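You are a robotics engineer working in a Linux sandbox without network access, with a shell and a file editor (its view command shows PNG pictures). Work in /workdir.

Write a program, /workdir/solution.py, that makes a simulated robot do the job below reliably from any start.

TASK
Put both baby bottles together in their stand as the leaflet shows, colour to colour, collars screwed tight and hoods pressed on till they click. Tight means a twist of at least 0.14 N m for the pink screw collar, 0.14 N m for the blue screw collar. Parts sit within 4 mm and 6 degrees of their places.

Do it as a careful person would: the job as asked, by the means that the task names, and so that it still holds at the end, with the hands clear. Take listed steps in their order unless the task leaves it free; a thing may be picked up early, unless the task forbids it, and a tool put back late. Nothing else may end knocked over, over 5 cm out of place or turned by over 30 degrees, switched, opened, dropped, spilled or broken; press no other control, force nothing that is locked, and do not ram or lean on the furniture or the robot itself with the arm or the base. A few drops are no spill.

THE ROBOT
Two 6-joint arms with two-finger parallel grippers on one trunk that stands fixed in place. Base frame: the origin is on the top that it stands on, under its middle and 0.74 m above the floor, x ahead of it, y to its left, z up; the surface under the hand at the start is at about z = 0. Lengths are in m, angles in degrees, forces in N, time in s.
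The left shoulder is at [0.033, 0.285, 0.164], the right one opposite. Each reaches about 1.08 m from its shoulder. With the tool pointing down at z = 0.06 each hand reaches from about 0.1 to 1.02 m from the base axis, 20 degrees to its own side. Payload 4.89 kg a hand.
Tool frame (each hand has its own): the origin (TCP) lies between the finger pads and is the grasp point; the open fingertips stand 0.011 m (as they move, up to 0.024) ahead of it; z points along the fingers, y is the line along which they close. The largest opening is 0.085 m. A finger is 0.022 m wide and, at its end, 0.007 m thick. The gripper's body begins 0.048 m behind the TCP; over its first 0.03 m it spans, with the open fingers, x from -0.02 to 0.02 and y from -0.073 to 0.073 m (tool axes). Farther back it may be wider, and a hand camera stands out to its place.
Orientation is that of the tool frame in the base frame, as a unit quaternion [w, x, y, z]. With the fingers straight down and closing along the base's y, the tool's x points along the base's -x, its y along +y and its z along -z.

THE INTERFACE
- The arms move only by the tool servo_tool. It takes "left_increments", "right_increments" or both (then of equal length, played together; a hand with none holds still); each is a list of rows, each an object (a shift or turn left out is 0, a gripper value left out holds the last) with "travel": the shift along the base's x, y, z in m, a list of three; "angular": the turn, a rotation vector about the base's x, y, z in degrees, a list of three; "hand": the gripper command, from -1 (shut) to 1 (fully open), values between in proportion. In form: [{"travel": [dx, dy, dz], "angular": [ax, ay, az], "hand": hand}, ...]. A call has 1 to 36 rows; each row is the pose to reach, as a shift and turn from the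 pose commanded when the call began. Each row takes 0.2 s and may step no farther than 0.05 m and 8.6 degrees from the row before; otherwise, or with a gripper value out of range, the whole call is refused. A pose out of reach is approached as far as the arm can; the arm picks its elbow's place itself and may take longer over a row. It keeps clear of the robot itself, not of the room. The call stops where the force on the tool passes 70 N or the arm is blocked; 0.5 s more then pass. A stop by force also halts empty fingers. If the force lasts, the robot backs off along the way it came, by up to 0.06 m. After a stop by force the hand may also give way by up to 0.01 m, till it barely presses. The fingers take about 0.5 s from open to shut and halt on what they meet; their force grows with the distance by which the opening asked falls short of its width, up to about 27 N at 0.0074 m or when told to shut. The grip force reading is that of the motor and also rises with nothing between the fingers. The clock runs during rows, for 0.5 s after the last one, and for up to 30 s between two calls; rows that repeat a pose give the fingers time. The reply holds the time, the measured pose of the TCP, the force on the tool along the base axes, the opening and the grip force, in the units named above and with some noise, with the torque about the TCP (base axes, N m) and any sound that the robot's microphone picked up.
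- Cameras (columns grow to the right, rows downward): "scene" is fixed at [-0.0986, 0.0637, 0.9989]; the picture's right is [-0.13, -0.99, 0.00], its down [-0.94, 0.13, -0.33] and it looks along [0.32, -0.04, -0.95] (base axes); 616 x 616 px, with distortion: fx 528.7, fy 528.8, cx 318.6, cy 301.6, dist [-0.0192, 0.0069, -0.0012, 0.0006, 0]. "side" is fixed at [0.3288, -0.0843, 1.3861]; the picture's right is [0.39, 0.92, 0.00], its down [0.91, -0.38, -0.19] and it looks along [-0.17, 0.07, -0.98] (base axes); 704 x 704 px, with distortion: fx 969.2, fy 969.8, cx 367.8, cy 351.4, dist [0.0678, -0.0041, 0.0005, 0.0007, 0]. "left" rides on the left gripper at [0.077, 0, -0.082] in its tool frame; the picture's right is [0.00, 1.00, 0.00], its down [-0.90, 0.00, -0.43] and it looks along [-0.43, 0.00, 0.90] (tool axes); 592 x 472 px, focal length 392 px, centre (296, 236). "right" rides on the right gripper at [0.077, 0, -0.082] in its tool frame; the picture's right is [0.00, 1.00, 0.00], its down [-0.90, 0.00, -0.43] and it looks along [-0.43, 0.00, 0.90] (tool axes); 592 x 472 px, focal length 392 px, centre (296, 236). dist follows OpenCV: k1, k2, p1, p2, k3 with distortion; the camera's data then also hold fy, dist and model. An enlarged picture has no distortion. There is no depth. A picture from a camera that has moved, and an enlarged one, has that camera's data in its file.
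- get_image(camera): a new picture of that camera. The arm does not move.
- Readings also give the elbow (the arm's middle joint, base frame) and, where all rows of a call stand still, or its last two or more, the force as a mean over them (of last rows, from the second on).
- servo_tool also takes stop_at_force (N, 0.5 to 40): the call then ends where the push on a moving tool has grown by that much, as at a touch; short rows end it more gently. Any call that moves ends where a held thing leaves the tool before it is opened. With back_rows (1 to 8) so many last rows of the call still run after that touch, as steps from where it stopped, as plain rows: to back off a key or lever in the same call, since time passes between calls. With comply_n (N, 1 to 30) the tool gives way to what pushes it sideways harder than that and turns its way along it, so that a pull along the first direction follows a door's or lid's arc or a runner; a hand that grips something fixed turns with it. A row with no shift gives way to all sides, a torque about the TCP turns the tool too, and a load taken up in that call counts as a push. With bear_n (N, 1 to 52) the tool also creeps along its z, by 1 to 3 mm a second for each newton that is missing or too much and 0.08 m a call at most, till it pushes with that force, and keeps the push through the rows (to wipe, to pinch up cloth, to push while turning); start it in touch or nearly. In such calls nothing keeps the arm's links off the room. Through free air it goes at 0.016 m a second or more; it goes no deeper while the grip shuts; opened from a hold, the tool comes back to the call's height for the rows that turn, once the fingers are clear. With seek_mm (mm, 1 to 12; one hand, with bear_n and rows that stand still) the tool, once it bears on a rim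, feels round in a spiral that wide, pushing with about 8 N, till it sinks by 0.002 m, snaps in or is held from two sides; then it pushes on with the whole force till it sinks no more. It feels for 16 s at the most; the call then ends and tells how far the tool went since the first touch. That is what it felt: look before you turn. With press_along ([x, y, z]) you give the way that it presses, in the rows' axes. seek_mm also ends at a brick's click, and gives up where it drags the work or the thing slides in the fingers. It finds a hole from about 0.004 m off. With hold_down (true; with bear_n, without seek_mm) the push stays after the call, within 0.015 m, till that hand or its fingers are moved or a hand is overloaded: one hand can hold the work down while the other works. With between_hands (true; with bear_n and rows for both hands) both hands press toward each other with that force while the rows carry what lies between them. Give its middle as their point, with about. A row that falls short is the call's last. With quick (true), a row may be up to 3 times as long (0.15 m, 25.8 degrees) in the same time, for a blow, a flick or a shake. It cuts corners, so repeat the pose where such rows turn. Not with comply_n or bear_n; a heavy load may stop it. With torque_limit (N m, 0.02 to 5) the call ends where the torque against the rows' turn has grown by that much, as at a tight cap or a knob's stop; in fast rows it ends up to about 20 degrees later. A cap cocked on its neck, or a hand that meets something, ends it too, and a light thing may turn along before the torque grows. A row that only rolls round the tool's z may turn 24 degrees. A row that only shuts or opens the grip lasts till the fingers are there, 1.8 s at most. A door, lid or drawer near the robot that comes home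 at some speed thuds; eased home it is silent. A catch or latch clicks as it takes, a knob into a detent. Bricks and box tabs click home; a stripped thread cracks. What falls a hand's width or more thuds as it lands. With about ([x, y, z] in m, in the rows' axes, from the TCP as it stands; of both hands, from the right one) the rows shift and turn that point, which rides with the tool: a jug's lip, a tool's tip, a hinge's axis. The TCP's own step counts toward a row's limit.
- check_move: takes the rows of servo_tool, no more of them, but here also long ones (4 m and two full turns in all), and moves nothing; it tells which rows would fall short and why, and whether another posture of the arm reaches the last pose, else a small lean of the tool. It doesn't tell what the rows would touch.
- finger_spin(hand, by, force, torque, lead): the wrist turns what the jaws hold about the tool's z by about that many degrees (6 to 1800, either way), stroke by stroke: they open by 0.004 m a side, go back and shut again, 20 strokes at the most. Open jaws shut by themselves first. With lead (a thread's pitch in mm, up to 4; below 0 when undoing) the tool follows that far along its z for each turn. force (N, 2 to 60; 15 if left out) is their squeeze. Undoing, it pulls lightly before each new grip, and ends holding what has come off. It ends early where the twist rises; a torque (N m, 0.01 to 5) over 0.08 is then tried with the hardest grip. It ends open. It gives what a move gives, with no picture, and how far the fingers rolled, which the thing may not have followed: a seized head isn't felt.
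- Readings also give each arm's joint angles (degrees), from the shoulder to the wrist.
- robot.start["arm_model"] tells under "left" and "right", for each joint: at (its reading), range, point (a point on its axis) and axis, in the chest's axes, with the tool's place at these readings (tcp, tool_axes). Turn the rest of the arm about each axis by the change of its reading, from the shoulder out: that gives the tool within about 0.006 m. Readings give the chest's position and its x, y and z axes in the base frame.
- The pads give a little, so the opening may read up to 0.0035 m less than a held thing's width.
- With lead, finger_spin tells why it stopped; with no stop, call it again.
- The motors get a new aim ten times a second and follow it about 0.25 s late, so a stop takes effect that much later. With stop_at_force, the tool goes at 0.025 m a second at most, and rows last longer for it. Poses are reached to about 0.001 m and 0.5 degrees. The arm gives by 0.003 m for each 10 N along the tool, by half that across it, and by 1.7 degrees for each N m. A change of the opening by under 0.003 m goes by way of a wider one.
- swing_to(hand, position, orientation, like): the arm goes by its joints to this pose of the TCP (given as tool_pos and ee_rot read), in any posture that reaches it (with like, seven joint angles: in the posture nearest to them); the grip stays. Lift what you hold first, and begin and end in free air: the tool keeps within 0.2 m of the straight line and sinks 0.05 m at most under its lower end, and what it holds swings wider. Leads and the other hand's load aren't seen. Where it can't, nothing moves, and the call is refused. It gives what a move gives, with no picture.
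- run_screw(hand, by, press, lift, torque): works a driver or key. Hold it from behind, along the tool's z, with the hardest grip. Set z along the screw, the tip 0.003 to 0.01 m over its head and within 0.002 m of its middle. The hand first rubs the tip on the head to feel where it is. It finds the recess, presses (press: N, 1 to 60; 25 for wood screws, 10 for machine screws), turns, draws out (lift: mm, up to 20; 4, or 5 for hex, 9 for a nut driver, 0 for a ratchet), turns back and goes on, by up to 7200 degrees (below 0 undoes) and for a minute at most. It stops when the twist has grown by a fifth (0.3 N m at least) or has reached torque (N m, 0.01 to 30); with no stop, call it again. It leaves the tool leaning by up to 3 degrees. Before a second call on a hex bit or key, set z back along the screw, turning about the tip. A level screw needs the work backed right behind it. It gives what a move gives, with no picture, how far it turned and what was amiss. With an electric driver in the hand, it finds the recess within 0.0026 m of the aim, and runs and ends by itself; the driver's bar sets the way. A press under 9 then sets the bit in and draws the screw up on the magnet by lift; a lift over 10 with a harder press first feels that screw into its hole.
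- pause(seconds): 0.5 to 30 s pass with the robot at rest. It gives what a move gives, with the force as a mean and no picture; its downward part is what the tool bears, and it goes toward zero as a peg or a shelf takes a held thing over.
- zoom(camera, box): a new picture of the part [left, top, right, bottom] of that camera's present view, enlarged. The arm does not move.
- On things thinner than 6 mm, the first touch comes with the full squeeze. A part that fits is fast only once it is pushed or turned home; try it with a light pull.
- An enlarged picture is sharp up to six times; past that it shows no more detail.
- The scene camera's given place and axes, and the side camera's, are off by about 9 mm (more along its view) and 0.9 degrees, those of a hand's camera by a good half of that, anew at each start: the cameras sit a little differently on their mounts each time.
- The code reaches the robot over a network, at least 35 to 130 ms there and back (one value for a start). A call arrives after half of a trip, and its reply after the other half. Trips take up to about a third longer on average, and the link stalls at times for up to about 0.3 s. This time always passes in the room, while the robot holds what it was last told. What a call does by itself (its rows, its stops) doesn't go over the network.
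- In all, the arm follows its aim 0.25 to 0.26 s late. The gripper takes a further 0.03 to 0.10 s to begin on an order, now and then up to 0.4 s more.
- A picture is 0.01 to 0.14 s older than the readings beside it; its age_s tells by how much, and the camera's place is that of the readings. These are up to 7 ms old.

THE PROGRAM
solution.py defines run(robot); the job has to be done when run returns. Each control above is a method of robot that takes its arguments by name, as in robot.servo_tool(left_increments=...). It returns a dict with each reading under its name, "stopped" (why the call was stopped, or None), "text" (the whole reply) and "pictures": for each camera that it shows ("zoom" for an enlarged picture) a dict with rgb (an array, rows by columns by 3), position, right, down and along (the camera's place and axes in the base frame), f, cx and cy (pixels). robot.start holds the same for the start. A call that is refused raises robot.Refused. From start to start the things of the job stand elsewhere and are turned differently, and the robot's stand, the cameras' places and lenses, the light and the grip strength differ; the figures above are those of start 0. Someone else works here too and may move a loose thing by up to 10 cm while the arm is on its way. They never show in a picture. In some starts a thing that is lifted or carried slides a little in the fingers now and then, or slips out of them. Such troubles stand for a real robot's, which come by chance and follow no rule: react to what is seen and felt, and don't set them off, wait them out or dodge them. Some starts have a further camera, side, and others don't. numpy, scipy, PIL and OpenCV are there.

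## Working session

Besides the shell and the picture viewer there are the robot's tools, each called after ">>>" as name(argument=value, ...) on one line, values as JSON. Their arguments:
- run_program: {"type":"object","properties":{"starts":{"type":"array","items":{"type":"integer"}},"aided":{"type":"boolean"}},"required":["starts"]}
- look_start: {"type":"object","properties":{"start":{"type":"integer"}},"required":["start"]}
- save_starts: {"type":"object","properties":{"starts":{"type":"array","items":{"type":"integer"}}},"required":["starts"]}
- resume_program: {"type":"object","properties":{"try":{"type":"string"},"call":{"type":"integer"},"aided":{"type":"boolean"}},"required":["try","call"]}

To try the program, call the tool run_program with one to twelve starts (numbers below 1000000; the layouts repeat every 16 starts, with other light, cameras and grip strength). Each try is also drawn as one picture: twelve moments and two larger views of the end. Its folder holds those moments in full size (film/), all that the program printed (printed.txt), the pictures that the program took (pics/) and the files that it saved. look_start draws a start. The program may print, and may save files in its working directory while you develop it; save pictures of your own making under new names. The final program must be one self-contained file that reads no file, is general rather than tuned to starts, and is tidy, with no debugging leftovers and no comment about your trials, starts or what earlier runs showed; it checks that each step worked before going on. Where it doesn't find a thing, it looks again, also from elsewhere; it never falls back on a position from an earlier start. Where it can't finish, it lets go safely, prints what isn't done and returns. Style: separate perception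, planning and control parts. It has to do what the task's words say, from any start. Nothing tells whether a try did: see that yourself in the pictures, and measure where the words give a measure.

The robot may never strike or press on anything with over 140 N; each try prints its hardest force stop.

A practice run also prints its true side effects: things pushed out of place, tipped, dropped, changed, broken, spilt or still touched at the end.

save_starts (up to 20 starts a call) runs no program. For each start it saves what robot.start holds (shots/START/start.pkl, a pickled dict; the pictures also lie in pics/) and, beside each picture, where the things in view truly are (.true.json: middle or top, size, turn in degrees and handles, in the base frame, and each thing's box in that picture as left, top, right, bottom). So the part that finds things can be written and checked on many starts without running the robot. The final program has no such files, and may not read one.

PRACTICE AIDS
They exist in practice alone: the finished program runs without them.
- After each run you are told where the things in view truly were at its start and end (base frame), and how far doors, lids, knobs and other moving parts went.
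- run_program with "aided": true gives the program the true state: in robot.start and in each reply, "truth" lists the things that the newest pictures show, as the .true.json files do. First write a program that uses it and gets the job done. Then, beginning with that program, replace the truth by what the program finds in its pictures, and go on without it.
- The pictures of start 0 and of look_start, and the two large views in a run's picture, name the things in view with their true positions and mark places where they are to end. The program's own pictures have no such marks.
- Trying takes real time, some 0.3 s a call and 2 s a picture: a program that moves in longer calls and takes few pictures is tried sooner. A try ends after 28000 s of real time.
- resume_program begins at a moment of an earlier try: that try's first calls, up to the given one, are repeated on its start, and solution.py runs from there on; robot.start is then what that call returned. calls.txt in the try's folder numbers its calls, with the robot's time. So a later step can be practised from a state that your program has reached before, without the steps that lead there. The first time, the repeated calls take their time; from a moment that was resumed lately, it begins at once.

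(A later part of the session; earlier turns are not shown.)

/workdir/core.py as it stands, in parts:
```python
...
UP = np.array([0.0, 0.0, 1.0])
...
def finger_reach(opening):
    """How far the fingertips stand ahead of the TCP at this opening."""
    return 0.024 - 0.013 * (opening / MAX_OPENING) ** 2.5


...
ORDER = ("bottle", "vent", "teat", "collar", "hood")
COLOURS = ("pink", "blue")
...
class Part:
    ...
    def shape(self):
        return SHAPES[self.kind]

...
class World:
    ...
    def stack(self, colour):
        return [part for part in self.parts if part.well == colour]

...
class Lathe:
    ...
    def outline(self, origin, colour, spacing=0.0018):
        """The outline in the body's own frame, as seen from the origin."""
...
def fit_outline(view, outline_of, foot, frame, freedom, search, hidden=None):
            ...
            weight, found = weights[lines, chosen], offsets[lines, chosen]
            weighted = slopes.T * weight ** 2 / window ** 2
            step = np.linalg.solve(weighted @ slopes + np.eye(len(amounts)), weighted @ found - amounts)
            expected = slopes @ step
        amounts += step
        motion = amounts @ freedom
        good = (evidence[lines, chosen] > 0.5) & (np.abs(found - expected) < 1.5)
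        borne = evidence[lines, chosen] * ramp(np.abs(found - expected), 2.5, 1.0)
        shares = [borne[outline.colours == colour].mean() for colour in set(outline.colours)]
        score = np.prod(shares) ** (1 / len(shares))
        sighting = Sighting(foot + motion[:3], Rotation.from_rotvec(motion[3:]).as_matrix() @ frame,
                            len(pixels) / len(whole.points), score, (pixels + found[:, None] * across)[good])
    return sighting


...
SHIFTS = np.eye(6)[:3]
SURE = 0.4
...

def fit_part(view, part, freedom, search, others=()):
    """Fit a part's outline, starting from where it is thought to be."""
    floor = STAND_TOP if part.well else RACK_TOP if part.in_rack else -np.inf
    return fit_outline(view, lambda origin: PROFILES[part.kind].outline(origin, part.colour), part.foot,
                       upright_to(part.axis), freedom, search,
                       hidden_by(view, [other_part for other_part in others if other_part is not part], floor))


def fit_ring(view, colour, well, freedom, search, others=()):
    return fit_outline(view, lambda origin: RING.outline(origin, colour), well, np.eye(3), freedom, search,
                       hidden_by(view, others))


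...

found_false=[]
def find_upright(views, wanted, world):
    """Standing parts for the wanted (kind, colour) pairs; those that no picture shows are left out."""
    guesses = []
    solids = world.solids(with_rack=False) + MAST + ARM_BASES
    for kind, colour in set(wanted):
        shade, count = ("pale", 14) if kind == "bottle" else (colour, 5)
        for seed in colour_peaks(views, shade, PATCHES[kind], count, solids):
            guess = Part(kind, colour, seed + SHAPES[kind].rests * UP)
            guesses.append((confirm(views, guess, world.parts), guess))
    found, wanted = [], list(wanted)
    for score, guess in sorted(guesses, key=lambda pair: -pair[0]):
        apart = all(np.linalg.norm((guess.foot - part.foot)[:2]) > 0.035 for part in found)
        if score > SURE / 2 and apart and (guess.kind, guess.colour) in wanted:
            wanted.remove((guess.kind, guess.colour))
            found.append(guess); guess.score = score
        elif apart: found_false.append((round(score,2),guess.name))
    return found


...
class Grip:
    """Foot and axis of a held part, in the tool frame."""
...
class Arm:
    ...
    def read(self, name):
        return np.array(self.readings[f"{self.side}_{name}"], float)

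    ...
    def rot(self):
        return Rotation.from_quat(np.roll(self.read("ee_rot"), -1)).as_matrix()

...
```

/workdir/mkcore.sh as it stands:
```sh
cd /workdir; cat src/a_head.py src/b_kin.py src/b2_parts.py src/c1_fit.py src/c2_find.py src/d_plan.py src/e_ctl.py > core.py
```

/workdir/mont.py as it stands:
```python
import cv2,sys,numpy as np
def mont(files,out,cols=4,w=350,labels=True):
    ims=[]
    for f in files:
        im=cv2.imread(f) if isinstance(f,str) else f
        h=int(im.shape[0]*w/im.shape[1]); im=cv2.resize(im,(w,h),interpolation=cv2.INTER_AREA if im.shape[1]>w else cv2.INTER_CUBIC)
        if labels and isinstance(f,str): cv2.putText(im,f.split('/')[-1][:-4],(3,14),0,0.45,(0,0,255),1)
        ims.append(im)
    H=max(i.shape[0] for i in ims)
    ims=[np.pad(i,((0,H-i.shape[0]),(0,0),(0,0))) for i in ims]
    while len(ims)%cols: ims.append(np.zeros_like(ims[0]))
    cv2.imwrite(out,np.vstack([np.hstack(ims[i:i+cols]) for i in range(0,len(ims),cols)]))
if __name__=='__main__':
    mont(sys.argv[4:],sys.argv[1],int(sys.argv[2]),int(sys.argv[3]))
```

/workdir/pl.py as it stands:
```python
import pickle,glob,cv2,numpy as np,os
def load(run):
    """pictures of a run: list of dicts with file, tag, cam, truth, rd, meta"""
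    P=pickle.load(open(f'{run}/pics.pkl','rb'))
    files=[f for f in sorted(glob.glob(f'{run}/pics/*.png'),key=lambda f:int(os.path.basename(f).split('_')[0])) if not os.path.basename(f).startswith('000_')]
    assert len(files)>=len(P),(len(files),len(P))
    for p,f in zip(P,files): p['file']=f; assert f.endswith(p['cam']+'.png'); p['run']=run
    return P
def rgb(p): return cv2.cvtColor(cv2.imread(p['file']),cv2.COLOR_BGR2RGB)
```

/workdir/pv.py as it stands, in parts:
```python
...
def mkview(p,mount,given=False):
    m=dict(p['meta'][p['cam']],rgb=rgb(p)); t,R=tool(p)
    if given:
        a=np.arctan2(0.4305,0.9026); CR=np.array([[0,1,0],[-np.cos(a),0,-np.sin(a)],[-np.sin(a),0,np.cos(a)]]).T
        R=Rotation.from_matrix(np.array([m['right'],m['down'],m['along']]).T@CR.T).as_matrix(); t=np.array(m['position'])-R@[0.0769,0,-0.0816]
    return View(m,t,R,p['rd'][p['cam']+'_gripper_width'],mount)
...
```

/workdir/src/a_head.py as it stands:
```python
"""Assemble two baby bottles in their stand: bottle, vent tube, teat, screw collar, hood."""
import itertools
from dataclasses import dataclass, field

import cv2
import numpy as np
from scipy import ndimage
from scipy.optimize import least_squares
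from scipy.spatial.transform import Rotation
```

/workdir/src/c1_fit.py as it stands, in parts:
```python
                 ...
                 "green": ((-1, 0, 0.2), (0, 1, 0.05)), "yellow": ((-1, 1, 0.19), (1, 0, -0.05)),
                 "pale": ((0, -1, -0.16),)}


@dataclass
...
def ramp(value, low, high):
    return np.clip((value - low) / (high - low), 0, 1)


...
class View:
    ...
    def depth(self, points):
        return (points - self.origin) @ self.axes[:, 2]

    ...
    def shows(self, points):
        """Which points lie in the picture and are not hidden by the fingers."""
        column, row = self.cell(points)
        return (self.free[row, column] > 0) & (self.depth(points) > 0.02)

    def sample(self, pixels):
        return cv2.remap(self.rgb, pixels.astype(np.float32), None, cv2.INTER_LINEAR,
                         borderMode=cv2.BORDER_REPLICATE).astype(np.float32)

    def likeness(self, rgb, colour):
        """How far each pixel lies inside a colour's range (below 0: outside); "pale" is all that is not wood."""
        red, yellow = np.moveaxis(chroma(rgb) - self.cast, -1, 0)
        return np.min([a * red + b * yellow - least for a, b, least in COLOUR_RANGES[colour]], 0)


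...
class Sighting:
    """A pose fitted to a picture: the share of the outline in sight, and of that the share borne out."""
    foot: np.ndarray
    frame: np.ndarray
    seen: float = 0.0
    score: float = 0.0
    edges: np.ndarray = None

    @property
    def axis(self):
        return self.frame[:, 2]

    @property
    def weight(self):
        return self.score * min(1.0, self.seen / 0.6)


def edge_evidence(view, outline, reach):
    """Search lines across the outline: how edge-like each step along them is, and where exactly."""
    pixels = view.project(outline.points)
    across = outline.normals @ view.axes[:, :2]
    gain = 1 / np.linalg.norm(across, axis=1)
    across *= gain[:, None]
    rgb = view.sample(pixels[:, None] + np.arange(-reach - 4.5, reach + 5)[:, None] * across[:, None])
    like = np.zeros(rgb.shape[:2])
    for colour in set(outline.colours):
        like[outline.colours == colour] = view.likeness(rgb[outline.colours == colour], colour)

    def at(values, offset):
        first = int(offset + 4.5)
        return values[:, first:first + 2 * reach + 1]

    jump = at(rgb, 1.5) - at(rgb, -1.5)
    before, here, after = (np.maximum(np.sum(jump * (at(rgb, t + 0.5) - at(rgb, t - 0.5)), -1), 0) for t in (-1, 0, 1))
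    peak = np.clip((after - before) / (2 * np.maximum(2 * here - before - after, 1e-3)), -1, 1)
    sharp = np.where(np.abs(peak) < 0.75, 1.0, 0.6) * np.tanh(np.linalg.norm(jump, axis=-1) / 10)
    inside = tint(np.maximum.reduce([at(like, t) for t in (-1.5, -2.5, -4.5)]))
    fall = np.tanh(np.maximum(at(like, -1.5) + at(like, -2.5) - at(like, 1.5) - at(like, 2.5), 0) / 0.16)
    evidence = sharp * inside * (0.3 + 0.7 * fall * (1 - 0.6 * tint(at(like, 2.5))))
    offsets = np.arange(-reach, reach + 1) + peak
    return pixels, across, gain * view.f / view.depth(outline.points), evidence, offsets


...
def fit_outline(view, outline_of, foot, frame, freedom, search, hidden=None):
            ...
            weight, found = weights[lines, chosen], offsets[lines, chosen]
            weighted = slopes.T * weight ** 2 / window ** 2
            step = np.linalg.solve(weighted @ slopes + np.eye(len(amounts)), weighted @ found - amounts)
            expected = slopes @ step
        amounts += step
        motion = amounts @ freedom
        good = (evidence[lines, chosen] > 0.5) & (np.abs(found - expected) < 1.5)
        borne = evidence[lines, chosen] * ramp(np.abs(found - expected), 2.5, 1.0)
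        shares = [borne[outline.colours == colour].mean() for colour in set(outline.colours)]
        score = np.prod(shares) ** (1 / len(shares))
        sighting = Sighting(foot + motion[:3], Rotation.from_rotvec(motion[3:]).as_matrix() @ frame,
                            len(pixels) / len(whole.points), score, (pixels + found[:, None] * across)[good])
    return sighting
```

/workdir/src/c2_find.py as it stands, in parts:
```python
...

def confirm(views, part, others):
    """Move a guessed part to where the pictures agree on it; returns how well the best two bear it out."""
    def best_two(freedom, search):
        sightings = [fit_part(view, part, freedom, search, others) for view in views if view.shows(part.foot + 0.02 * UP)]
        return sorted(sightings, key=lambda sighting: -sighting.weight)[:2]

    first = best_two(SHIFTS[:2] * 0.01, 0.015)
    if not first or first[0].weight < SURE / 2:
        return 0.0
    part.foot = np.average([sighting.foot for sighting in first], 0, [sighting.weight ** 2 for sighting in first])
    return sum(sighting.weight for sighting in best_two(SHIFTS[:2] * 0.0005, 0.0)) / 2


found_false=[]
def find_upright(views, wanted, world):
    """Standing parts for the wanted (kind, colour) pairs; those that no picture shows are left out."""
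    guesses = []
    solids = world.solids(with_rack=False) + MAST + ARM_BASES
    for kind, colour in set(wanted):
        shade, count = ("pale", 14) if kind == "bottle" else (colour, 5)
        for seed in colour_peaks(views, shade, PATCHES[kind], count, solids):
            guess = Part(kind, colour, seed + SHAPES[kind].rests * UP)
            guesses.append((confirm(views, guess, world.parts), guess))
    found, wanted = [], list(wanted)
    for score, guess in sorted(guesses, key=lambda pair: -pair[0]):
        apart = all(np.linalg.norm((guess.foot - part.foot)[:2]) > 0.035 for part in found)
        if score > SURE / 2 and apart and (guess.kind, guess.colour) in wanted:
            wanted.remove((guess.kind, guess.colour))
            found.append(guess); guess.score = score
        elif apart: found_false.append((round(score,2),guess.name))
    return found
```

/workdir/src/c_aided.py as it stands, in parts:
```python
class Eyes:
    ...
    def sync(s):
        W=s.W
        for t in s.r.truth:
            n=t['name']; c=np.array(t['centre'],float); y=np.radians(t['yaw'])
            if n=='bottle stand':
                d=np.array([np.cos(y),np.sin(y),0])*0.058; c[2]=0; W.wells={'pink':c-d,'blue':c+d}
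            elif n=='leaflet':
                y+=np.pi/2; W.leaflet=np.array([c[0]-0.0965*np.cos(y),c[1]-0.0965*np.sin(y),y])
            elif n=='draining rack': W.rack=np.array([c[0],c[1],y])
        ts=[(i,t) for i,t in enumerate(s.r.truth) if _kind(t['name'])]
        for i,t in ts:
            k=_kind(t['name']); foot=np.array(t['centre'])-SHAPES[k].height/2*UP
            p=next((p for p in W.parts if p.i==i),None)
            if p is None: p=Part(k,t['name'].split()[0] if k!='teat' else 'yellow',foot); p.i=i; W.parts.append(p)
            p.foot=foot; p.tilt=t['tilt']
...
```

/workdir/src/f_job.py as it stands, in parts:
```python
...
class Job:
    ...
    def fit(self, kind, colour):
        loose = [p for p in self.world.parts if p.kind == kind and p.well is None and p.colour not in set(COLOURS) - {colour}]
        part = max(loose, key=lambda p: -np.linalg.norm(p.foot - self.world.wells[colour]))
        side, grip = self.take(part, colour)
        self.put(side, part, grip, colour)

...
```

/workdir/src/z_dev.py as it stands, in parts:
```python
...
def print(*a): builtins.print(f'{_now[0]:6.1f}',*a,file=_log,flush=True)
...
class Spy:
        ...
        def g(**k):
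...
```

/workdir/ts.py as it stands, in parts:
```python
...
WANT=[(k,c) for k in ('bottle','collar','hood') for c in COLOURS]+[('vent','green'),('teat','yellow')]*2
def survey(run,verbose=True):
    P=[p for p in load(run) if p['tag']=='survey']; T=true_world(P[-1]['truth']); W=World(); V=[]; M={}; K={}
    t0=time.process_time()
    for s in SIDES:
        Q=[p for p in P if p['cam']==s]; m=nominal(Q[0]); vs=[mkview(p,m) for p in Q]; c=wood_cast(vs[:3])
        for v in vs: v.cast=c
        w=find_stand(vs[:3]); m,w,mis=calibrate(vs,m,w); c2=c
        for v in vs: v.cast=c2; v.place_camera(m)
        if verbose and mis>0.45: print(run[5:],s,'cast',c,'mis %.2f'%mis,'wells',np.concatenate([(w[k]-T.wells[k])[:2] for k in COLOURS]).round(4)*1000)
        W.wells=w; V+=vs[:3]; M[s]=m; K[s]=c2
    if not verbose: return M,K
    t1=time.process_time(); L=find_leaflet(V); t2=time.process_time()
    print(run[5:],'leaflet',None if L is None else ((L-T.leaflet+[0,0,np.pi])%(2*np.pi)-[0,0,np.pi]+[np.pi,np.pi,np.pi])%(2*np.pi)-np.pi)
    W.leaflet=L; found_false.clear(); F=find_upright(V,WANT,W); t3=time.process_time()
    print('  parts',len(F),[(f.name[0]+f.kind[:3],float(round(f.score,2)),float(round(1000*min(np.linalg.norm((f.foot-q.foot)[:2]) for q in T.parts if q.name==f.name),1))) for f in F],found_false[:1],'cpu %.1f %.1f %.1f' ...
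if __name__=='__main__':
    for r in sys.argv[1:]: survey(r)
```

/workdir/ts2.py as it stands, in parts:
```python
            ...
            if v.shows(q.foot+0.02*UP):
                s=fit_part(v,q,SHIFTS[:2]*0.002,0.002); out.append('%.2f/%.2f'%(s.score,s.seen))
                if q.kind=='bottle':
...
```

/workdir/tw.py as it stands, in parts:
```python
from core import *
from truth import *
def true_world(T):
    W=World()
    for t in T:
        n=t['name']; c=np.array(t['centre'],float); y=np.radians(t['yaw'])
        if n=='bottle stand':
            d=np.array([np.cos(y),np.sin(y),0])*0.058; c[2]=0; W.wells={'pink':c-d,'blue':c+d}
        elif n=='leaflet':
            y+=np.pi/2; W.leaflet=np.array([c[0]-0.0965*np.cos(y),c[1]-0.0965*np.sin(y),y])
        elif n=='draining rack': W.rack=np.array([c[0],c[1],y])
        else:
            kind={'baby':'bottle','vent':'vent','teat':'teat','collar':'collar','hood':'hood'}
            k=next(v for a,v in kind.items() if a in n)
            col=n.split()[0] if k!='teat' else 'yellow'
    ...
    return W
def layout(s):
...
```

```bash
cd /workdir; python3 - <<'E'
p='/workdir/src/c2_find.py'; s=open(p).read()
s=s.replace('found_false=[]\n','').replace('; guess.score = score','').replace("        elif apart: found_false.append((round(score,2),guess.name))\n","")
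s=s.rstrip()+'''


def find_in_hand(view, part, grip):
    """How a part sits between the fingers, starting from how it was last held; None if it is not there."""
    x, y, z = view.rot.T
    pads = view.position + (finger_reach(part.shape.width) - part.shape.bite) * z
    best = None
    for tilt, slide in itertools.product((0.0, 0.15, -0.15, 0.35, -0.35), (0.0, 0.008)):
        swing = Rotation.from_rotvec(tilt * y).as_matrix()
        axis = swing @ view.rot @ grip.axis
        guess = Part(part.kind, part.colour, pads + swing @ (view.position + view.rot @ grip.foot - pads) - slide * axis, axis)
        freedom = np.array([[*shift, 0, 0, 0] for shift in (0.003 * x, 0.0015 * y, 0.003 * z)]
                           + [[*np.cross(pivot, guess.foot - pads), *pivot] for pivot in (0.03 * y, 0.015 * x)])
        sighting = fit_part(view, guess, freedom, 0.005, in_air=True)
        if best is None or sighting.score > best.score + 0.03:
            best = sighting
        if best.score > 0.7:
            break
    return Grip((best.foot - view.position) @ view.rot, best.axis @ view.rot) if best.score > SURE * 0.75 else None


'''
s=s.replace('''def fit_part(view, part, freedom, search, others=()):''','''def fit_part(view, part, freedom, search, others=(), in_air=False):''').replace("RACK_TOP if part.in_rack else","RACK_TOP if part.in_rack and not in_air else")
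open(p,'w').write(s)
p='/workdir/src/c1_fit.py'; s=open(p).read()
s=s.replace('''[borne[outline.colours == colour].mean() for colour in set(outline.colours)]''','''[borne[group].sum() / max(group.sum(), 8) for group in (outline.colours == c for c in set(whole.colours))]''')
open(p,'w').write(s)
p='/workdir/ts.py'; s=open(p).read()
s=s.replace("found_false.clear(); ","").replace("float(round(f.score,2)),","").replace("found_false[:1],","")
open(p,'w').write(s)
E
sh mkcore.sh; cat > th.py <<'E'
from ts import *
import core
ims=[]
def tw(p):
    W=true_world(p['truth']); ts=[t for t in p['truth'] if t['name'] not in('bottle stand','leaflet','draining rack')]
    for q,t in zip(W.parts,ts):
        q.foot[2]=t['centre'][2]-q.shape.height/2; q.tilt=t['tilt']
        for c in COLOURS:
            if np.linalg.norm(q.foot-W.wells[c]-q.shape.seat*UP)<0.0095: q.well=c
    W.parts.sort(key=lambda q:ORDER.index(q.kind))
    return W
for run in sys.argv[1:]:
    M,K=survey(run,False)
    for i,p in enumerate(load(run)):
        tag=p['tag']
        if isinstance(tag,str): continue
        v=mkview(p,M[p['cam']]); v.cast=K[p['cam']]; W=tw(p)
        if tag[0]=='target': continue
        q=min((q for q in W.parts if q.name==tag[1]),key=lambda q:np.linalg.norm(q.foot-v.position))
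        if tag[0]=='locate':
            tr=q.foot.copy(); q.foot=q.foot+[0.003,-0.003,0]
            if not q.well: q.foot[2]=q.shape.rests
            s=fit_part(v,q,SHIFTS*0.004 if q.well else SHIFTS[:2]*0.006,0.012,W.parts)
            print(i,'loc',q.name,q.well,'%.2f/%.2f'%(s.score,s.seen),((s.foot-tr)*1000).round(1))
        else:
            t0=time.process_time(); g=find_in_hand(v,q,Grip(tag[2],tag[3])); tr=q.foot+q.shape.height/2*UP
            if g is None: print(i,'hand',q.name,None); continue
            q.foot=v.position+v.rot@g.foot; q.axis=v.rot@g.axis; q.well=None; s=fit_part(v,q,SHIFTS*1e-4,0,in_air=True)
            out=f"{i} hand {q.name} {s.score:.2f}/{s.seen:.2f} {((q.foot+q.axis*q.shape.height/2-tr)*1000).round(1)} tilt {np.degrees(np.arccos(q.axis[2])):.1f} ({q.tilt})"
            c=min(COLOURS,key=lambda c:np.linalg.norm((W.wells[c]-q.foot)[:2]))
            if np.linalg.norm((W.wells[c]-q.foot)[:2])<0.01 and q.foot[2]>q.shape.seat+0.02:
                st=W.stack(c)
                if len(st)<2: tr=W.wells[c]; s=fit_ring(v,c,tr+[0.002,0.002,0],SHIFTS[:2]*0.005,0.008,W.parts)
                else: tr=st[-1].foot.copy(); st[-1].foot+=[0.002,0.002,0]; s=fit_part(v,st[-1],SHIFTS[:2]*0.005,0.008,W.parts)
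                out+=f"   TARGET {s.score:.2f}/{s.seen:.2f} {((s.foot-tr)*1000).round(1)[:2]}"
            print(out)
E
python3 th.py runs/017_start3
```

```text
8 loc pink bottle None 0.74/1.00 [ 0.6 -0.6  0. ]
9 hand pink bottle 0.69/0.61 [ 0.2 -0.6 -0.6] tilt 0.8 (0)
10 hand pink bottle 0.76/0.61 [ 0.4 -0.2  0.2] tilt 0.9 (0)   TARGET 0.99/0.60 [-0.4 -0.4]
11 hand pink bottle 0.53/0.60 [0.6 0.1 0.2] tilt 0.3 (0)   TARGET 1.00/0.59 [-0.4 -0.4]
12 loc pink bottle pink 0.64/0.75 [ 0.5  0.3 -0.2]
13 loc blue bottle None 0.46/1.00 [-0.4 -0.6  0. ]
14 hand blue bottle 0.65/0.60 [-0.3 -0.5 -0.1] tilt 0.3 (0)
15 hand blue bottle 0.67/0.60 [-0.2 -0.3 -1. ] tilt 0.9 (0)   TARGET 0.99/0.60 [-0.2 -0.2]
16 hand blue bottle 0.41/0.60 [0.1 0.1 0.2] tilt 0.6 (1)
17 loc blue bottle blue 0.62/0.75 [-0.3 -0.3 -0.1]
18 loc green vent None 0.92/0.94 [0.7 0.1 0. ]
19 hand green vent 0.96/0.71 [ 0.  -0.1  0.1] tilt 0.1 (0)
20 hand green vent 0.90/0.70 [-0.7  0.4  0.8] tilt 0.5 (0)   TARGET 0.98/0.61 [-0.4 -0. ]
21 hand green vent 0.87/0.69 [-0.9  0.9  1.5] tilt 1.5 (3)
22 loc green vent pink 0.98/0.94 [-0.6  0.1  0.9]
23 loc green vent None 0.98/1.00 [ 0.1 -0.1  0. ]
24 hand green vent 0.96/0.57 [-0.2  0.1  0.1] tilt 0.1 (0)
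25 hand green vent 0.92/0.57 [-0.2 -0.4  0.6] tilt 0.7 (1)   TARGET 0.94/0.60 [-0.1 -0.6]
26 hand green vent 0.87/0.57 [ 0.8 -2.3 -2.2] tilt 0.5 (3)
27 loc green vent blue 0.97/0.65 [ 0.1 -0.6 -0.8]
28 loc yellow teat None 0.84/1.00 [-0.2  0.2 -0.5]
29 hand yellow teat 0.79/0.58 [-0.7 -0.5 -2. ] tilt 0.8 (0)
30 hand yellow teat 0.77/0.58 [-0.2 -0.4 -0.9] tilt 0.5 (0)   TARGET 0.84/0.35 [-0.8 -0.1]
31 hand yellow teat 0.61/0.60 [-1.6  1.1  0.2] tilt 0.7 (5)
32 loc yellow teat pink 0.82/1.00 [-0.2  0.6 -0.2]
33 loc yellow teat None 0.70/1.00 [ 0.2 -0.2 -0.5]
34 hand yellow teat 0.75/0.71 [ 0.8  0.4 -0.9] tilt 1.0 (0)
35 hand yellow teat None
36 hand yellow teat 0.42/0.77 [-1.2 -1.3 -1.3] tilt 0.6 (8)
37 loc yellow teat blue 0.70/0.76 [ 0.  -0.8 -1.6]
38 loc pink collar None 0.90/1.00 [-0.2 -0.5  0. ]
39 hand pink collar 0.96/0.66 [-0.3  0.3 -0.1] tilt 0.4 (0)
40 hand pink collar 0.90/0.66 [-0.6  0.4  0.2] tilt 0.7 (1)   TARGET 0.76/0.82 [-0.1  0.5]
41 hand pink collar 0.76/0.65 [-0.3 -0.4 -1. ] tilt 2.5 (3)
42 loc pink collar pink 0.90/0.93 [-0.7  0.1  0.7]
43 loc blue collar None 0.96/1.00 [ 0.4 -0.4  0. ]
44 hand blue collar 0.98/0.71 [ 0.  -0.4 -0.6] tilt 0.6 (0)
45 hand blue collar 0.99/0.71 [ 0.1 -1.1  0.2] tilt 0.5 (0)   TARGET 0.84/0.81 [-0.7 -0.3]
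46 hand blue collar 0.88/0.70 [ 0.2 -0.8 -0.4] tilt 1.7 (2)
47 loc blue collar blue 0.96/0.86 [-0.2  0.  -0. ]
49 loc pink collar pink 0.92/0.98 [ 0.  -1.   1.2]
50 loc pink collar pink 0.87/0.93 [-0.9 -0.8  1.2]
52 loc blue collar blue 0.93/1.00 [-0.1  0.  -0.3]
53 loc blue collar blue 0.91/0.93 [-0.1 -0.9 -0.3]
54 loc pink hood None 0.95/1.00 [-0.7 -0.6 -0.5]
55 loc pink hood None 0.98/1.00 [ 0.1 -0.3 -0.5]
56 hand pink hood 0.96/0.66 [ 0.7 -0.6  0.2] tilt 0.8 (1)
57 hand pink hood 0.82/0.65 [ 0.2 -0.8  0.4] tilt 0.9 (1)   TARGET 0.47/0.47 [-0.8  0.1]
58 loc pink hood pink 0.74/1.00 [-0.2 -0.5 -0.6]
59 loc blue hood None 0.36/1.00 [-0.4 -0.2 -0.5]
60 hand blue hood 0.46/0.36 [-0.   0.4 -0.5] tilt 0.2 (0)
61 hand blue hood 0.54/0.37 [-0.7  0.3  0.3] tilt 0.3 (1)   TARGET 0.95/0.89 [-0.8  0.7]
62 hand blue hood None
63 hand blue hood None
64 loc blue hood blue 0.54/1.00 [-0.4  0.8 -0.3]
```

```bash
cd /workdir; python3 - <<'E'
from pv import *
P=load('runs/017_start3')
mont([P[i]['file'] for i in (13,16,35,57,59,60,61,62)],'/tmp/m.png',4,480)
E
```

```text
(no output)
```

View /tmp/m.png

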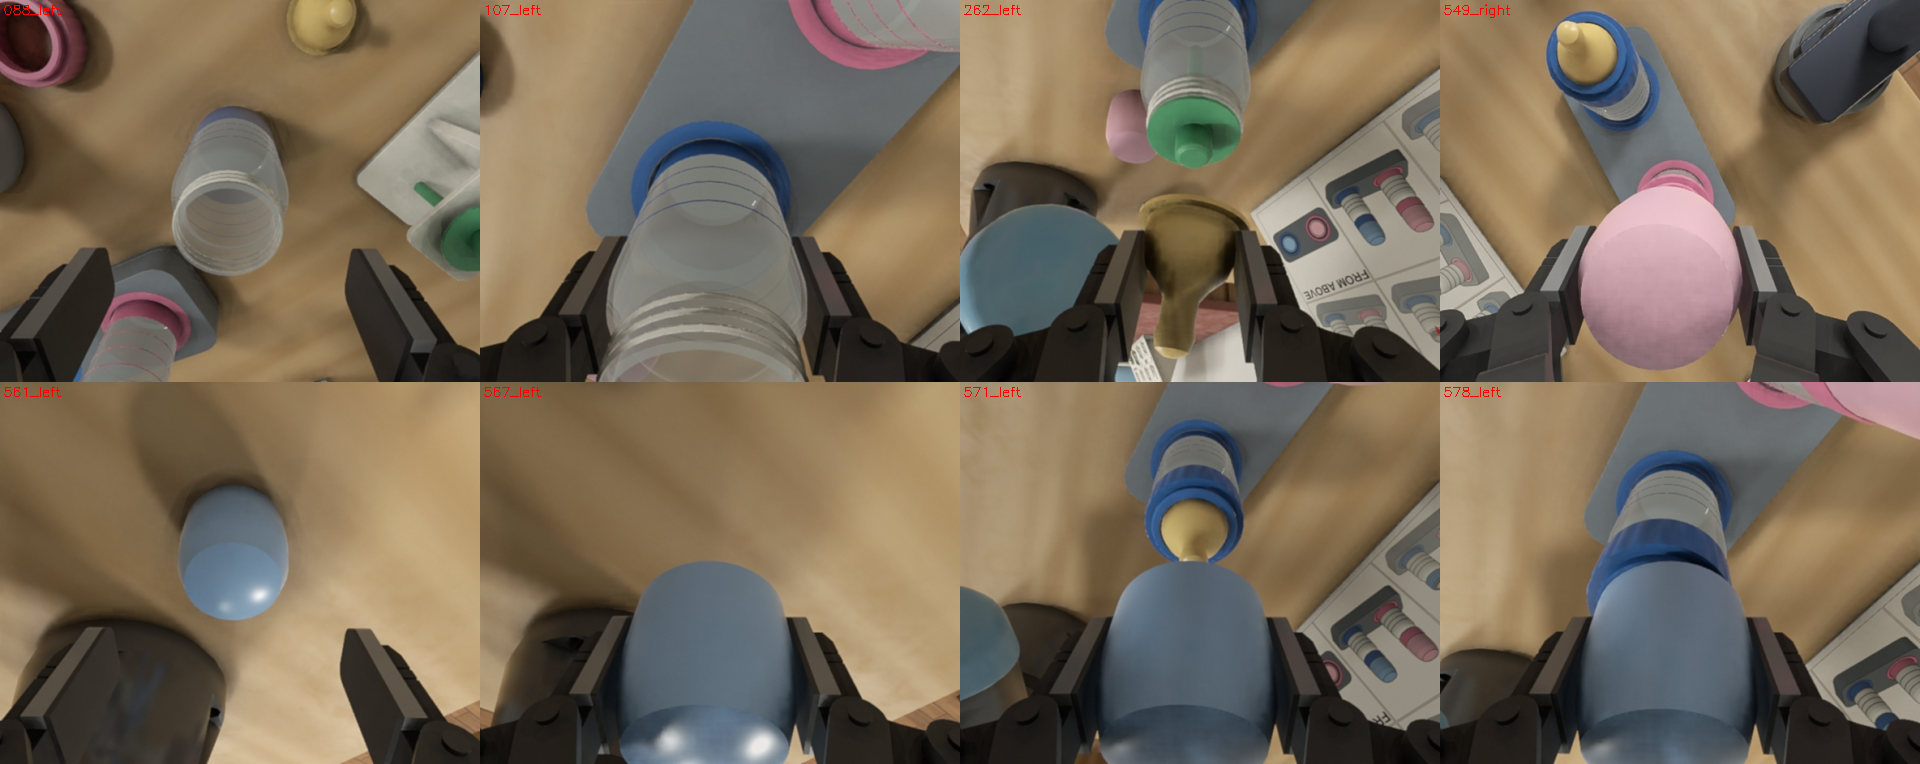

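```bash
cd /workdir; python3 - <<'E'
p='/workdir/src/c1_fit.py'; s=open(p).read()
s=s.replace('''    rgb = view.sample(pixels[:, None] + np.arange(-reach - 4.5, reach + 5)[:, None] * across[:, None])
    like = np.zeros(rgb.shape[:2])
    for colour in set(outline.colours):
        like[outline.colours == colour] = view.likeness(rgb[outline.colours == colour], colour)
''','''    gain *= view.f / view.depth(outline.points)
    lines = pixels[:, None] + np.arange(-reach - 4.5, reach + 5)[:, None] * across[:, None]
    rgb, deeper = view.sample(lines), view.sample(lines - (GLOSSY_RIM * gain[:, None] * across)[:, None])
    like, like_deeper = np.zeros((2, *rgb.shape[:2]))
    for colour in set(outline.colours):
        group = outline.colours == colour
        like[group], like_deeper[group] = view.likeness(rgb[group], colour), view.likeness(deeper[group], colour)
''')
s=s.replace('''[at(like, t) for t in (-1.5, -2.5, -4.5)]))''','''[at(like, t) for t in (-1.5, -2.5, -4.5)] + [at(like_deeper, -1.5)]))''')
s=s.replace("return pixels, across, gain * view.f / view.depth(outline.points), evidence, offsets","return pixels, across, gain, evidence, offsets")
s=s.replace('''                 "pale": ((0, -1, -0.16),)}
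''','''                 "pale": ((0, -1, -0.16),)}
GLOSSY_RIM = 0.004  # this far in from its outline, a part mirrors the table more than it shows its own colour
''')
open(p,'w').write(s)
p='/workdir/src/c2_find.py'; s=open(p).read()
s=s.replace('''    for tilt, slide in itertools.product((0.0, 0.15, -0.15, 0.35, -0.35), (0.0, 0.008)):
        swing = Rotation.from_rotvec(tilt * y).as_matrix()
''','''    tilts = [0 * y] + [sign * tilt for tilt in (0.15 * y, 0.1 * x, 0.35 * y) for sign in (1, -1)]
    for tilt, slide in itertools.product(tilts, (0.0, 0.008)):
        swing = Rotation.from_rotvec(tilt).as_matrix()
''')
open(p,'w').write(s)
E
sh mkcore.sh; python3 th.py runs/017_start3 | grep "blue\|teat"; python3 th.py runs/015_start1 | cut -c1-100 | head -50
```

```text
13 loc blue bottle None 0.48/1.00 [-0.4 -0.6  0. ]
14 hand blue bottle 0.66/0.60 [-0.2 -0.5 -0.1] tilt 0.4 (0)
15 hand blue bottle 0.68/0.60 [-0.2 -0.3 -1.1] tilt 0.9 (0)   TARGET 0.99/0.60 [-0.2 -0.2]
16 hand blue bottle 0.41/0.60 [0.1 0.1 0.2] tilt 0.6 (1)
17 loc blue bottle blue 0.62/0.75 [-0.3 -0.3 -0.1]
27 loc green vent blue 0.97/0.65 [ 0.1 -0.6 -0.8]
28 loc yellow teat None 0.84/1.00 [-0.2  0.2 -0.5]
29 hand yellow teat 0.87/0.60 [-0.7 -0.4 -1.9] tilt 0.7 (0)
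30 hand yellow teat 0.79/0.59 [-0.2 -0.3 -0.5] tilt 0.2 (0)   TARGET 0.84/0.35 [-0.8 -0.1]
31 hand yellow teat 0.63/0.60 [-1.6  1.1  0.3] tilt 0.7 (5)
32 loc yellow teat pink 0.83/1.00 [-0.2  0.6 -0.4]
33 loc yellow teat None 0.70/1.00 [ 0.2 -0.3 -0.5]
34 hand yellow teat 0.77/0.70 [ 0.4 -0.1 -0.3] tilt 0.8 (0)
35 hand yellow teat 0.46/0.68 [-1.7  3.1  2. ] tilt 5.2 (8)   TARGET 0.91/0.57 [ 0.1 -0.2]
36 hand yellow teat 0.60/0.73 [-0.7 -0.4 -0.8] tilt 5.5 (8)
37 loc yellow teat blue 0.72/0.76 [ 0.  -0.8 -1.6]
43 loc blue collar None 0.95/1.00 [ 0.4 -0.4  0. ]
44 hand blue collar 0.98/0.71 [ 0.  -0.4 -0.6] tilt 0.6 (0)
45 hand blue collar 0.99/0.71 [ 0.1 -1.1  0.2] tilt 0.5 (0)   TARGET 0.84/0.81 [-0.7 -0.3]
46 hand blue collar 0.88/0.70 [ 0.2 -0.8 -0.4] tilt 1.7 (2)
47 loc blue collar blue 0.96/0.86 [-0.2  0.  -0. ]
52 loc blue collar blue 0.93/1.00 [-0.1  0.  -0.3]
53 loc blue collar blue 0.91/0.93 [-0.1 -0.9 -0.3]
59 loc blue hood None 0.66/1.00 [-0.4 -0.2 -0.5]
60 hand blue hood 0.67/0.34 [ 0.   0.4 -0.5] tilt 0.3 (0)
61 hand blue hood 0.81/0.35 [-0.7  0.3  0.4] tilt 0.4 (1)   TARGET 0.95/0.89 [-0.8  0.7]
62 hand blue hood 0.30/0.37 [ 0.8 -0.1 -1.9] tilt 0.5 (1)
63 hand blue hood 0.43/0.37 [-0.7 -0.1 -0.9] tilt 0.8 (1)
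64 loc blue hood blue 0.75/1.00 [-0.4  0.8 -0.4]
8 loc pink bottle None 0.84/1.00 [ 0.1 -0.1  0. ]
9 hand pink bottle 0.91/0.57 [0.6 0.5 0.2] tilt 0.8 (0)
10 hand pink bottle 0.72/0.57 [0.7 0.3 0.5] tilt 0.9 (1)   TARGET 1.00/0.59 [ 0.4 -0. ]
11 loc pink bottle pink 0.62/0.75 [ 0.9  0.8 -0.1]
12 loc blue bottle None 0.09/1.00 [ 0.5 -0.4  0. ]
13 hand blue bottle 0.55/0.62 [ 0.2 -0.9  0. ] tilt 0.4 (0)
14 hand blue bottle 0.68/0.62 [-0.5 -0.9 -0. ] tilt 0.8 (1)   TARGET 0.98/0.60 [-0.2 -0.1]
15 loc blue bottle blue 0.65/0.75 [-0.3 -0.5  0. ]
16 loc green vent None 0.98/0.94 [0.6 0.1 0. ]
17 hand green vent 0.93/0.69 [ 0.9 -0.6 -0.2] tilt 0.4 (0)
18 hand green vent 0.92/0.69 [-0.5 -0.6  0.6] tilt 0.9 (1)   TARGET 0.98/0.62 [ 0.9 -0.5]
19 loc green vent pink 0.89/0.94 [ 0.3 -1.  -0.4]
20 loc green vent None 0.95/0.94 [-0.  -0.1  0. ]
21 hand green vent 0.96/0.71 [ 0.6  0.2 -0.6] tilt 0.2 (0)
22 hand green vent 0.93/0.70 [-0.8 -0.5  0.5] tilt 0.6 (0)   TARGET 0.94/0.61 [-0.  -0.8]
23 loc green vent blue 0.94/0.94 [-0.2  0.2  1.1]
24 loc yellow teat None 0.67/1.00 [-0.1  0.  -0.5]
25 hand yellow teat 0.60/0.69 [-0.5  1.1 -1.8] tilt 0.7 (2)
26 hand yellow teat 0.68/0.68 [ 0.7 -0.8 -0.2] tilt 0.5 (2)   TARGET 0.89/0.62 [ 0.6 -0.7]
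27 loc yellow teat pink 0.69/0.76 [ 0.5 -1.6 -1.2]
28 loc yellow teat None 0.70/1.00 [ 0.2  0.1 -0.5]
29 hand yellow teat 0.69/0.71 [-0.2  1.3 -1. ] tilt 0.6 (2)
30 hand yellow teat 0.71/0.69 [-0.7 -1.   0. ] tilt 0.6 (2)   TARGET 0.87/0.57 [-0.3 -0.4]
```

```bash
cd /workdir; python3 - <<'E'
p='/workdir/src/c1_fit.py'; s=open(p).read()
a=s.index("        shares = [borne"); b=s.index("    return sighting\n",a)
s=s[:a]+'''        coloured = borne[outline.colours != "pale"]
        sighting = Sighting(foot + motion[:3], Rotation.from_rotvec(motion[3:]).as_matrix() @ frame,
                            len(pixels) / len(whole.points), borne.mean(), coloured.sum() / max(len(coloured), 8),
                            (pixels + found[:, None] * across)[good])
'''+s[b:]
s=s.replace('''    """A pose fitted to a picture: the share of the outline in sight, and of that the share borne out."""
    foot: np.ndarray
    frame: np.ndarray
    seen: float = 0.0
    score: float = 0.0
''','''    """A pose fitted to a picture."""
    foot: np.ndarray
    frame: np.ndarray
    seen: float = 0.0        # the share of the outline that is in sight
    score: float = 0.0       # the share of that which the picture bears out
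    coloured: float = 0.0    # the same for its coloured stretches alone
''')
open(p,'w').write(s)
p='/workdir/src/c2_find.py'; s=open(p).read()
a=s.index("def confirm"); b=s.index("def find_upright")
s=s[:a]+'''def confirm(views, part, others):
    """Move a guessed part to where the pictures agree on it; returns how well the best two bear it out."""
    def sightings(freedom, search):
        fits = [fit_part(view, part, freedom, search, others) for view in views if view.shows(part.foot + 0.02 * UP)]
        return sorted(fits, key=lambda fit: -fit.weight)

    rough = sightings(SHIFTS[:2] * 0.01, 0.015)[:2]
    if not rough or rough[0].weight < SURE:
        return 0.0
    part.foot = np.average([fit.foot for fit in rough], 0, [fit.weight ** 4 for fit in rough])
    fine = sightings(SHIFTS[:2] * 0.0005, 0.0)
    return sum(fit.weight for fit in fine[:2]) / 2 * ramp(max([fit.coloured for fit in fine], default=0), 0.2, 0.5)


'''+s[b:]
s=s.replace("if score > SURE / 2 and apart","if score > 0.75 * SURE and apart")
s=s.replace('''            found.append(guess)
''','''            found.append(guess)
        if DEBUG is not None: DEBUG.append((guess.name, round(float(score), 2), guess in found, apart))
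''').replace('def find_upright','DEBUG=None\ndef find_upright')
open(p,'w').write(s)
p='/workdir/ts.py'; s=open(p).read()
s=s.replace("F=find_upright(V,WANT,W)","import core; core.DEBUG=D=[]; F=find_upright(V,WANT,W)")
a=s.index("    print('  parts'"); b=s.index("if __name__")
s=s[:a]+'''    print('  parts',len(F),'maxerr %.1f'%max(1000*min(np.linalg.norm((f.foot-q.foot)[:2]) for q in T.parts if q.name==f.name) for f in F),'weakest',[d[:2] for d in D if d[2]][-2:],'false',[d[:2] for d in D if not d[2] and d[3]][:1],'rival',[d[:2] for d in D if not d[2] and not d[3]][:2])
'''+s[b:]
open(p,'w').write(s)
E
sh mkcore.sh; python3 ts.py runs/018* runs/017_start3 runs/015_start1;  python3 th.py runs/017_start3 | grep "bottle"; python3 th.py runs/015_start1 | grep bottle
```

```text
018_start0 leaflet [ 0.003  0.    -0.005]
  parts 10 maxerr 0.9 weakest [('yellow teat', 0.76), ('blue bottle', 0.71)] false [('yellow teat', 0.0)] rival [('pink bottle', 0.81), ('pink hood', 0.79)]
018_start5 leaflet [0.002 0.001 0.005]
  parts 10 maxerr 0.9 weakest [('yellow teat', 0.68), ('blue bottle', 0.65)] false [('yellow teat', 0.0)] rival [('blue hood', 0.86), ('pink collar', 0.75)]
018_start6 leaflet [ 0.002  0.001 -0.01 ]
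  parts 10 maxerr 1.0 weakest [('yellow teat', 0.72), ('yellow teat', 0.71)] false [('yellow teat', 0.0)] rival [('blue hood', 0.88), ('pink collar', 0.82)]
018_start7 leaflet [0.002 0.    0.   ]
  parts 10 maxerr 1.2 weakest [('blue bottle', 0.75), ('yellow teat', 0.73)] false [('yellow teat', 0.0)] rival [('pink bottle', 0.84), ('blue hood', 0.79)]
017_start3 leaflet [ 0.002 -0.002  0.007]
  parts 9 maxerr 1.4 weakest [('yellow teat', 0.38), ('yellow teat', 0.33)] false [('yellow teat', 0.0)] rival [('pink collar', 0.76), ('pink collar', 0.42)]
015_start1 leaflet [ 0.001 -0.002 -0.002]
  parts 10 maxerr 330.0 weakest [('blue collar', 0.35), ('yellow teat', 0.31)] false [('blue hood', 0.47)] rival [('pink hood', 0.66), ('blue collar', 0.55)]
8 loc pink bottle None 0.74/1.00 [ 0.6 -0.6  0. ]
9 hand pink bottle 0.77/0.61 [-0.  -0.7  0.2] tilt 0.7 (0)
10 hand pink bottle 0.70/0.61 [ 0.4 -0.2  0.2] tilt 0.9 (0)   TARGET 0.99/0.60 [-0.4 -0.4]
11 hand pink bottle 0.51/0.60 [0.6 0.1 0.2] tilt 0.3 (0)   TARGET 1.00/0.59 [-0.4 -0.4]
12 loc pink bottle pink 0.62/0.75 [ 0.5  0.3 -0.2]
13 loc blue bottle None 0.60/1.00 [-0.4 -0.6  0. ]
14 hand blue bottle 0.60/0.60 [-0.2 -0.5 -0.1] tilt 0.4 (0)
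15 hand blue bottle 0.63/0.60 [-0.2 -0.3 -1.1] tilt 0.9 (0)   TARGET 0.99/0.60 [-0.2 -0.2]
16 hand blue bottle 0.45/0.60 [0.1 0.1 0.2] tilt 0.6 (1)
17 loc blue bottle blue 0.60/0.75 [-0.3 -0.3 -0.1]
8 loc pink bottle None 0.85/1.00 [ 0.1 -0.1  0. ]
9 hand pink bottle 0.94/0.57 [0.6 0.5 0.2] tilt 0.8 (0)
10 hand pink bottle 0.69/0.57 [0.7 0.3 0.5] tilt 0.9 (1)   TARGET 1.00/0.59 [ 0.4 -0. ]
11 loc pink bottle pink 0.59/0.75 [ 0.9  0.8 -0.1]
12 loc blue bottle None 0.49/1.00 [ 0.5 -0.4  0. ]
13 hand blue bottle 0.51/0.62 [ 0.2 -0.9  0. ] tilt 0.4 (0)
14 hand blue bottle 0.64/0.62 [-0.5 -0.9 -0. ] tilt 0.8 (1)   TARGET 0.98/0.60 [-0.2 -0.1]
15 loc blue bottle blue 0.63/0.75 [-0.3 -0.5  0. ]
```

```bash
cd /workdir; cat feas3.py feas2.py; sed -n 1,80p src/x_aid.py | grep -n "nipple\|Shape" 
```

```text
from tw import *
import sys
np.set_printoptions(precision=3,suppress=True,linewidth=200)
HY=np.radians(np.arange(-180,180,5))
for s in range(16):
    W=layout(s); W.parts=[p for p in W.parts if p.kind=='hood']
    for c in COLOURS:
        for k in ORDER[:4]: W.parts.append(Part(k,c,W.wells[c]+SHAPES[k].seat*UP,well=c))
    for c in COLOURS:
        w=W.wells[c]; sol=W.solids(W.stack(c)); out=[]
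        for tl in (0,15,-15,30):
          best=(-1,)
          for holder in SIDES:
            g=Grip.planned(SHAPES['collar'],np.radians(tl))
            q=inverse(other(holder),*g.tool_pose(w+0.123*UP,YAWS)); T=Body(other(holder),q,0.068); tr=T.gap_to_room(sol)
            for lean,z in ((-35,0.056),(-40,0.056),(-45,0.056),(-50,0.056),(-55,0.058),(-60,0.06),(-68,0.07),(55,0.056),(60,0.056),(66,0.058),(72,0.062),(80,0.075),(88,0.088),(95,0.088)):
                R=tool_rotation(HY,np.radians(lean)); p=w+z*UP-0.003*R[:,:,2]
                qh=inverse(holder,p-np.linspace(0,0.05,2)[:,None,None]*R[:,:,2],R)
                room=Body(holder,qh,0.08).gap_to_room(sol).min(0)
                for i in np.nonzero(room>max(0.004,min(best[0],0.02)))[0]:
                    gg=np.minimum(tr,T.gap_to_arm(qh[0,i])+0.008)
                    win=np.min([np.roll(gg,k) for k in range(-3,4)],0); sc=min(room[i],win.max())
                    if sc>best[0]: best=(sc,holder[0],lean,np.degrees(HY[i]),int((gg>0.006).sum())*10)
          out.append(f't{tl}: {best[0]*1000:.0f}mm '+(f'{best[1]} l{best[2]} y{best[3]:.0f} r{best[4]}' if len(best)>1 else ''))
        print(s,c,w[:2],W.leaflet,' | '.join(out),flush=True)
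from tw import *
np.set_printoptions(precision=3,suppress=True,linewidth=200)
YAWS=np.radians(np.arange(-180,180,5)); SY=np.radians(np.arange(-180,180,10))
for s in range(16):
    W=layout(s); W.parts=[p for p in W.parts if p.kind=='hood']
    for c in COLOURS:
        for k in ORDER[:4]: W.parts.append(Part(k,c,W.wells[c]+SHAPES[k].seat*UP,well=c))
    out=[]
    for c in COLOURS:
        w=W.wells[c]; sol=W.solids(W.stack(c))
        for side in SIDES:
            C=[]
            for lean in (-80,-70,-60,-50,60,70,80,90):
                for z in (0.06,0.075,0.09):
                    R=tool_rotation(YAWS,np.radians(lean)+0*YAWS); p=w+z*UP-0.004*R[:,:,2]
                    q=inverse(side,np.array([p-d*R[:,:,2] for d in (0,0.03,0.06)]),R)
                    g=Body(side,q,0.08).gap_to_room(sol).min(0)
                    C+=[(g[i],lean,z,np.degrees(YAWS[i]),q[0,i]) for i in np.nonzero(g>0.006)[0]]
            sb=Body(other(side),inverse(other(side),w+0.149*UP,tool_rotation(SY,0*SY)),0.068); g0=sb.gap_to_room(sol)
            best=(-1,0)
            for g,lean,z,yaw,q in C[::max(1,len(C)//150)]:
                gg=np.minimum(g0,sb.gap_to_arm(q)+0.008)
                win=np.min([np.roll(gg,k) for k in range(-3,4)],0); sc=min(g,win.max())
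                if sc>best[0]: best=(sc,lean,z,yaw,int((gg>0.006).sum())*10)
            out.append(f'{c[0]}{side[0]} n{len(C)} '+(f'{best[0]*1000:.0f}mm l{best[1]} z{best[2]} y{best[3]:.0f} r{best[4]}' if len(best)>2 else '-'))
    print(s,' | '.join(out))
```

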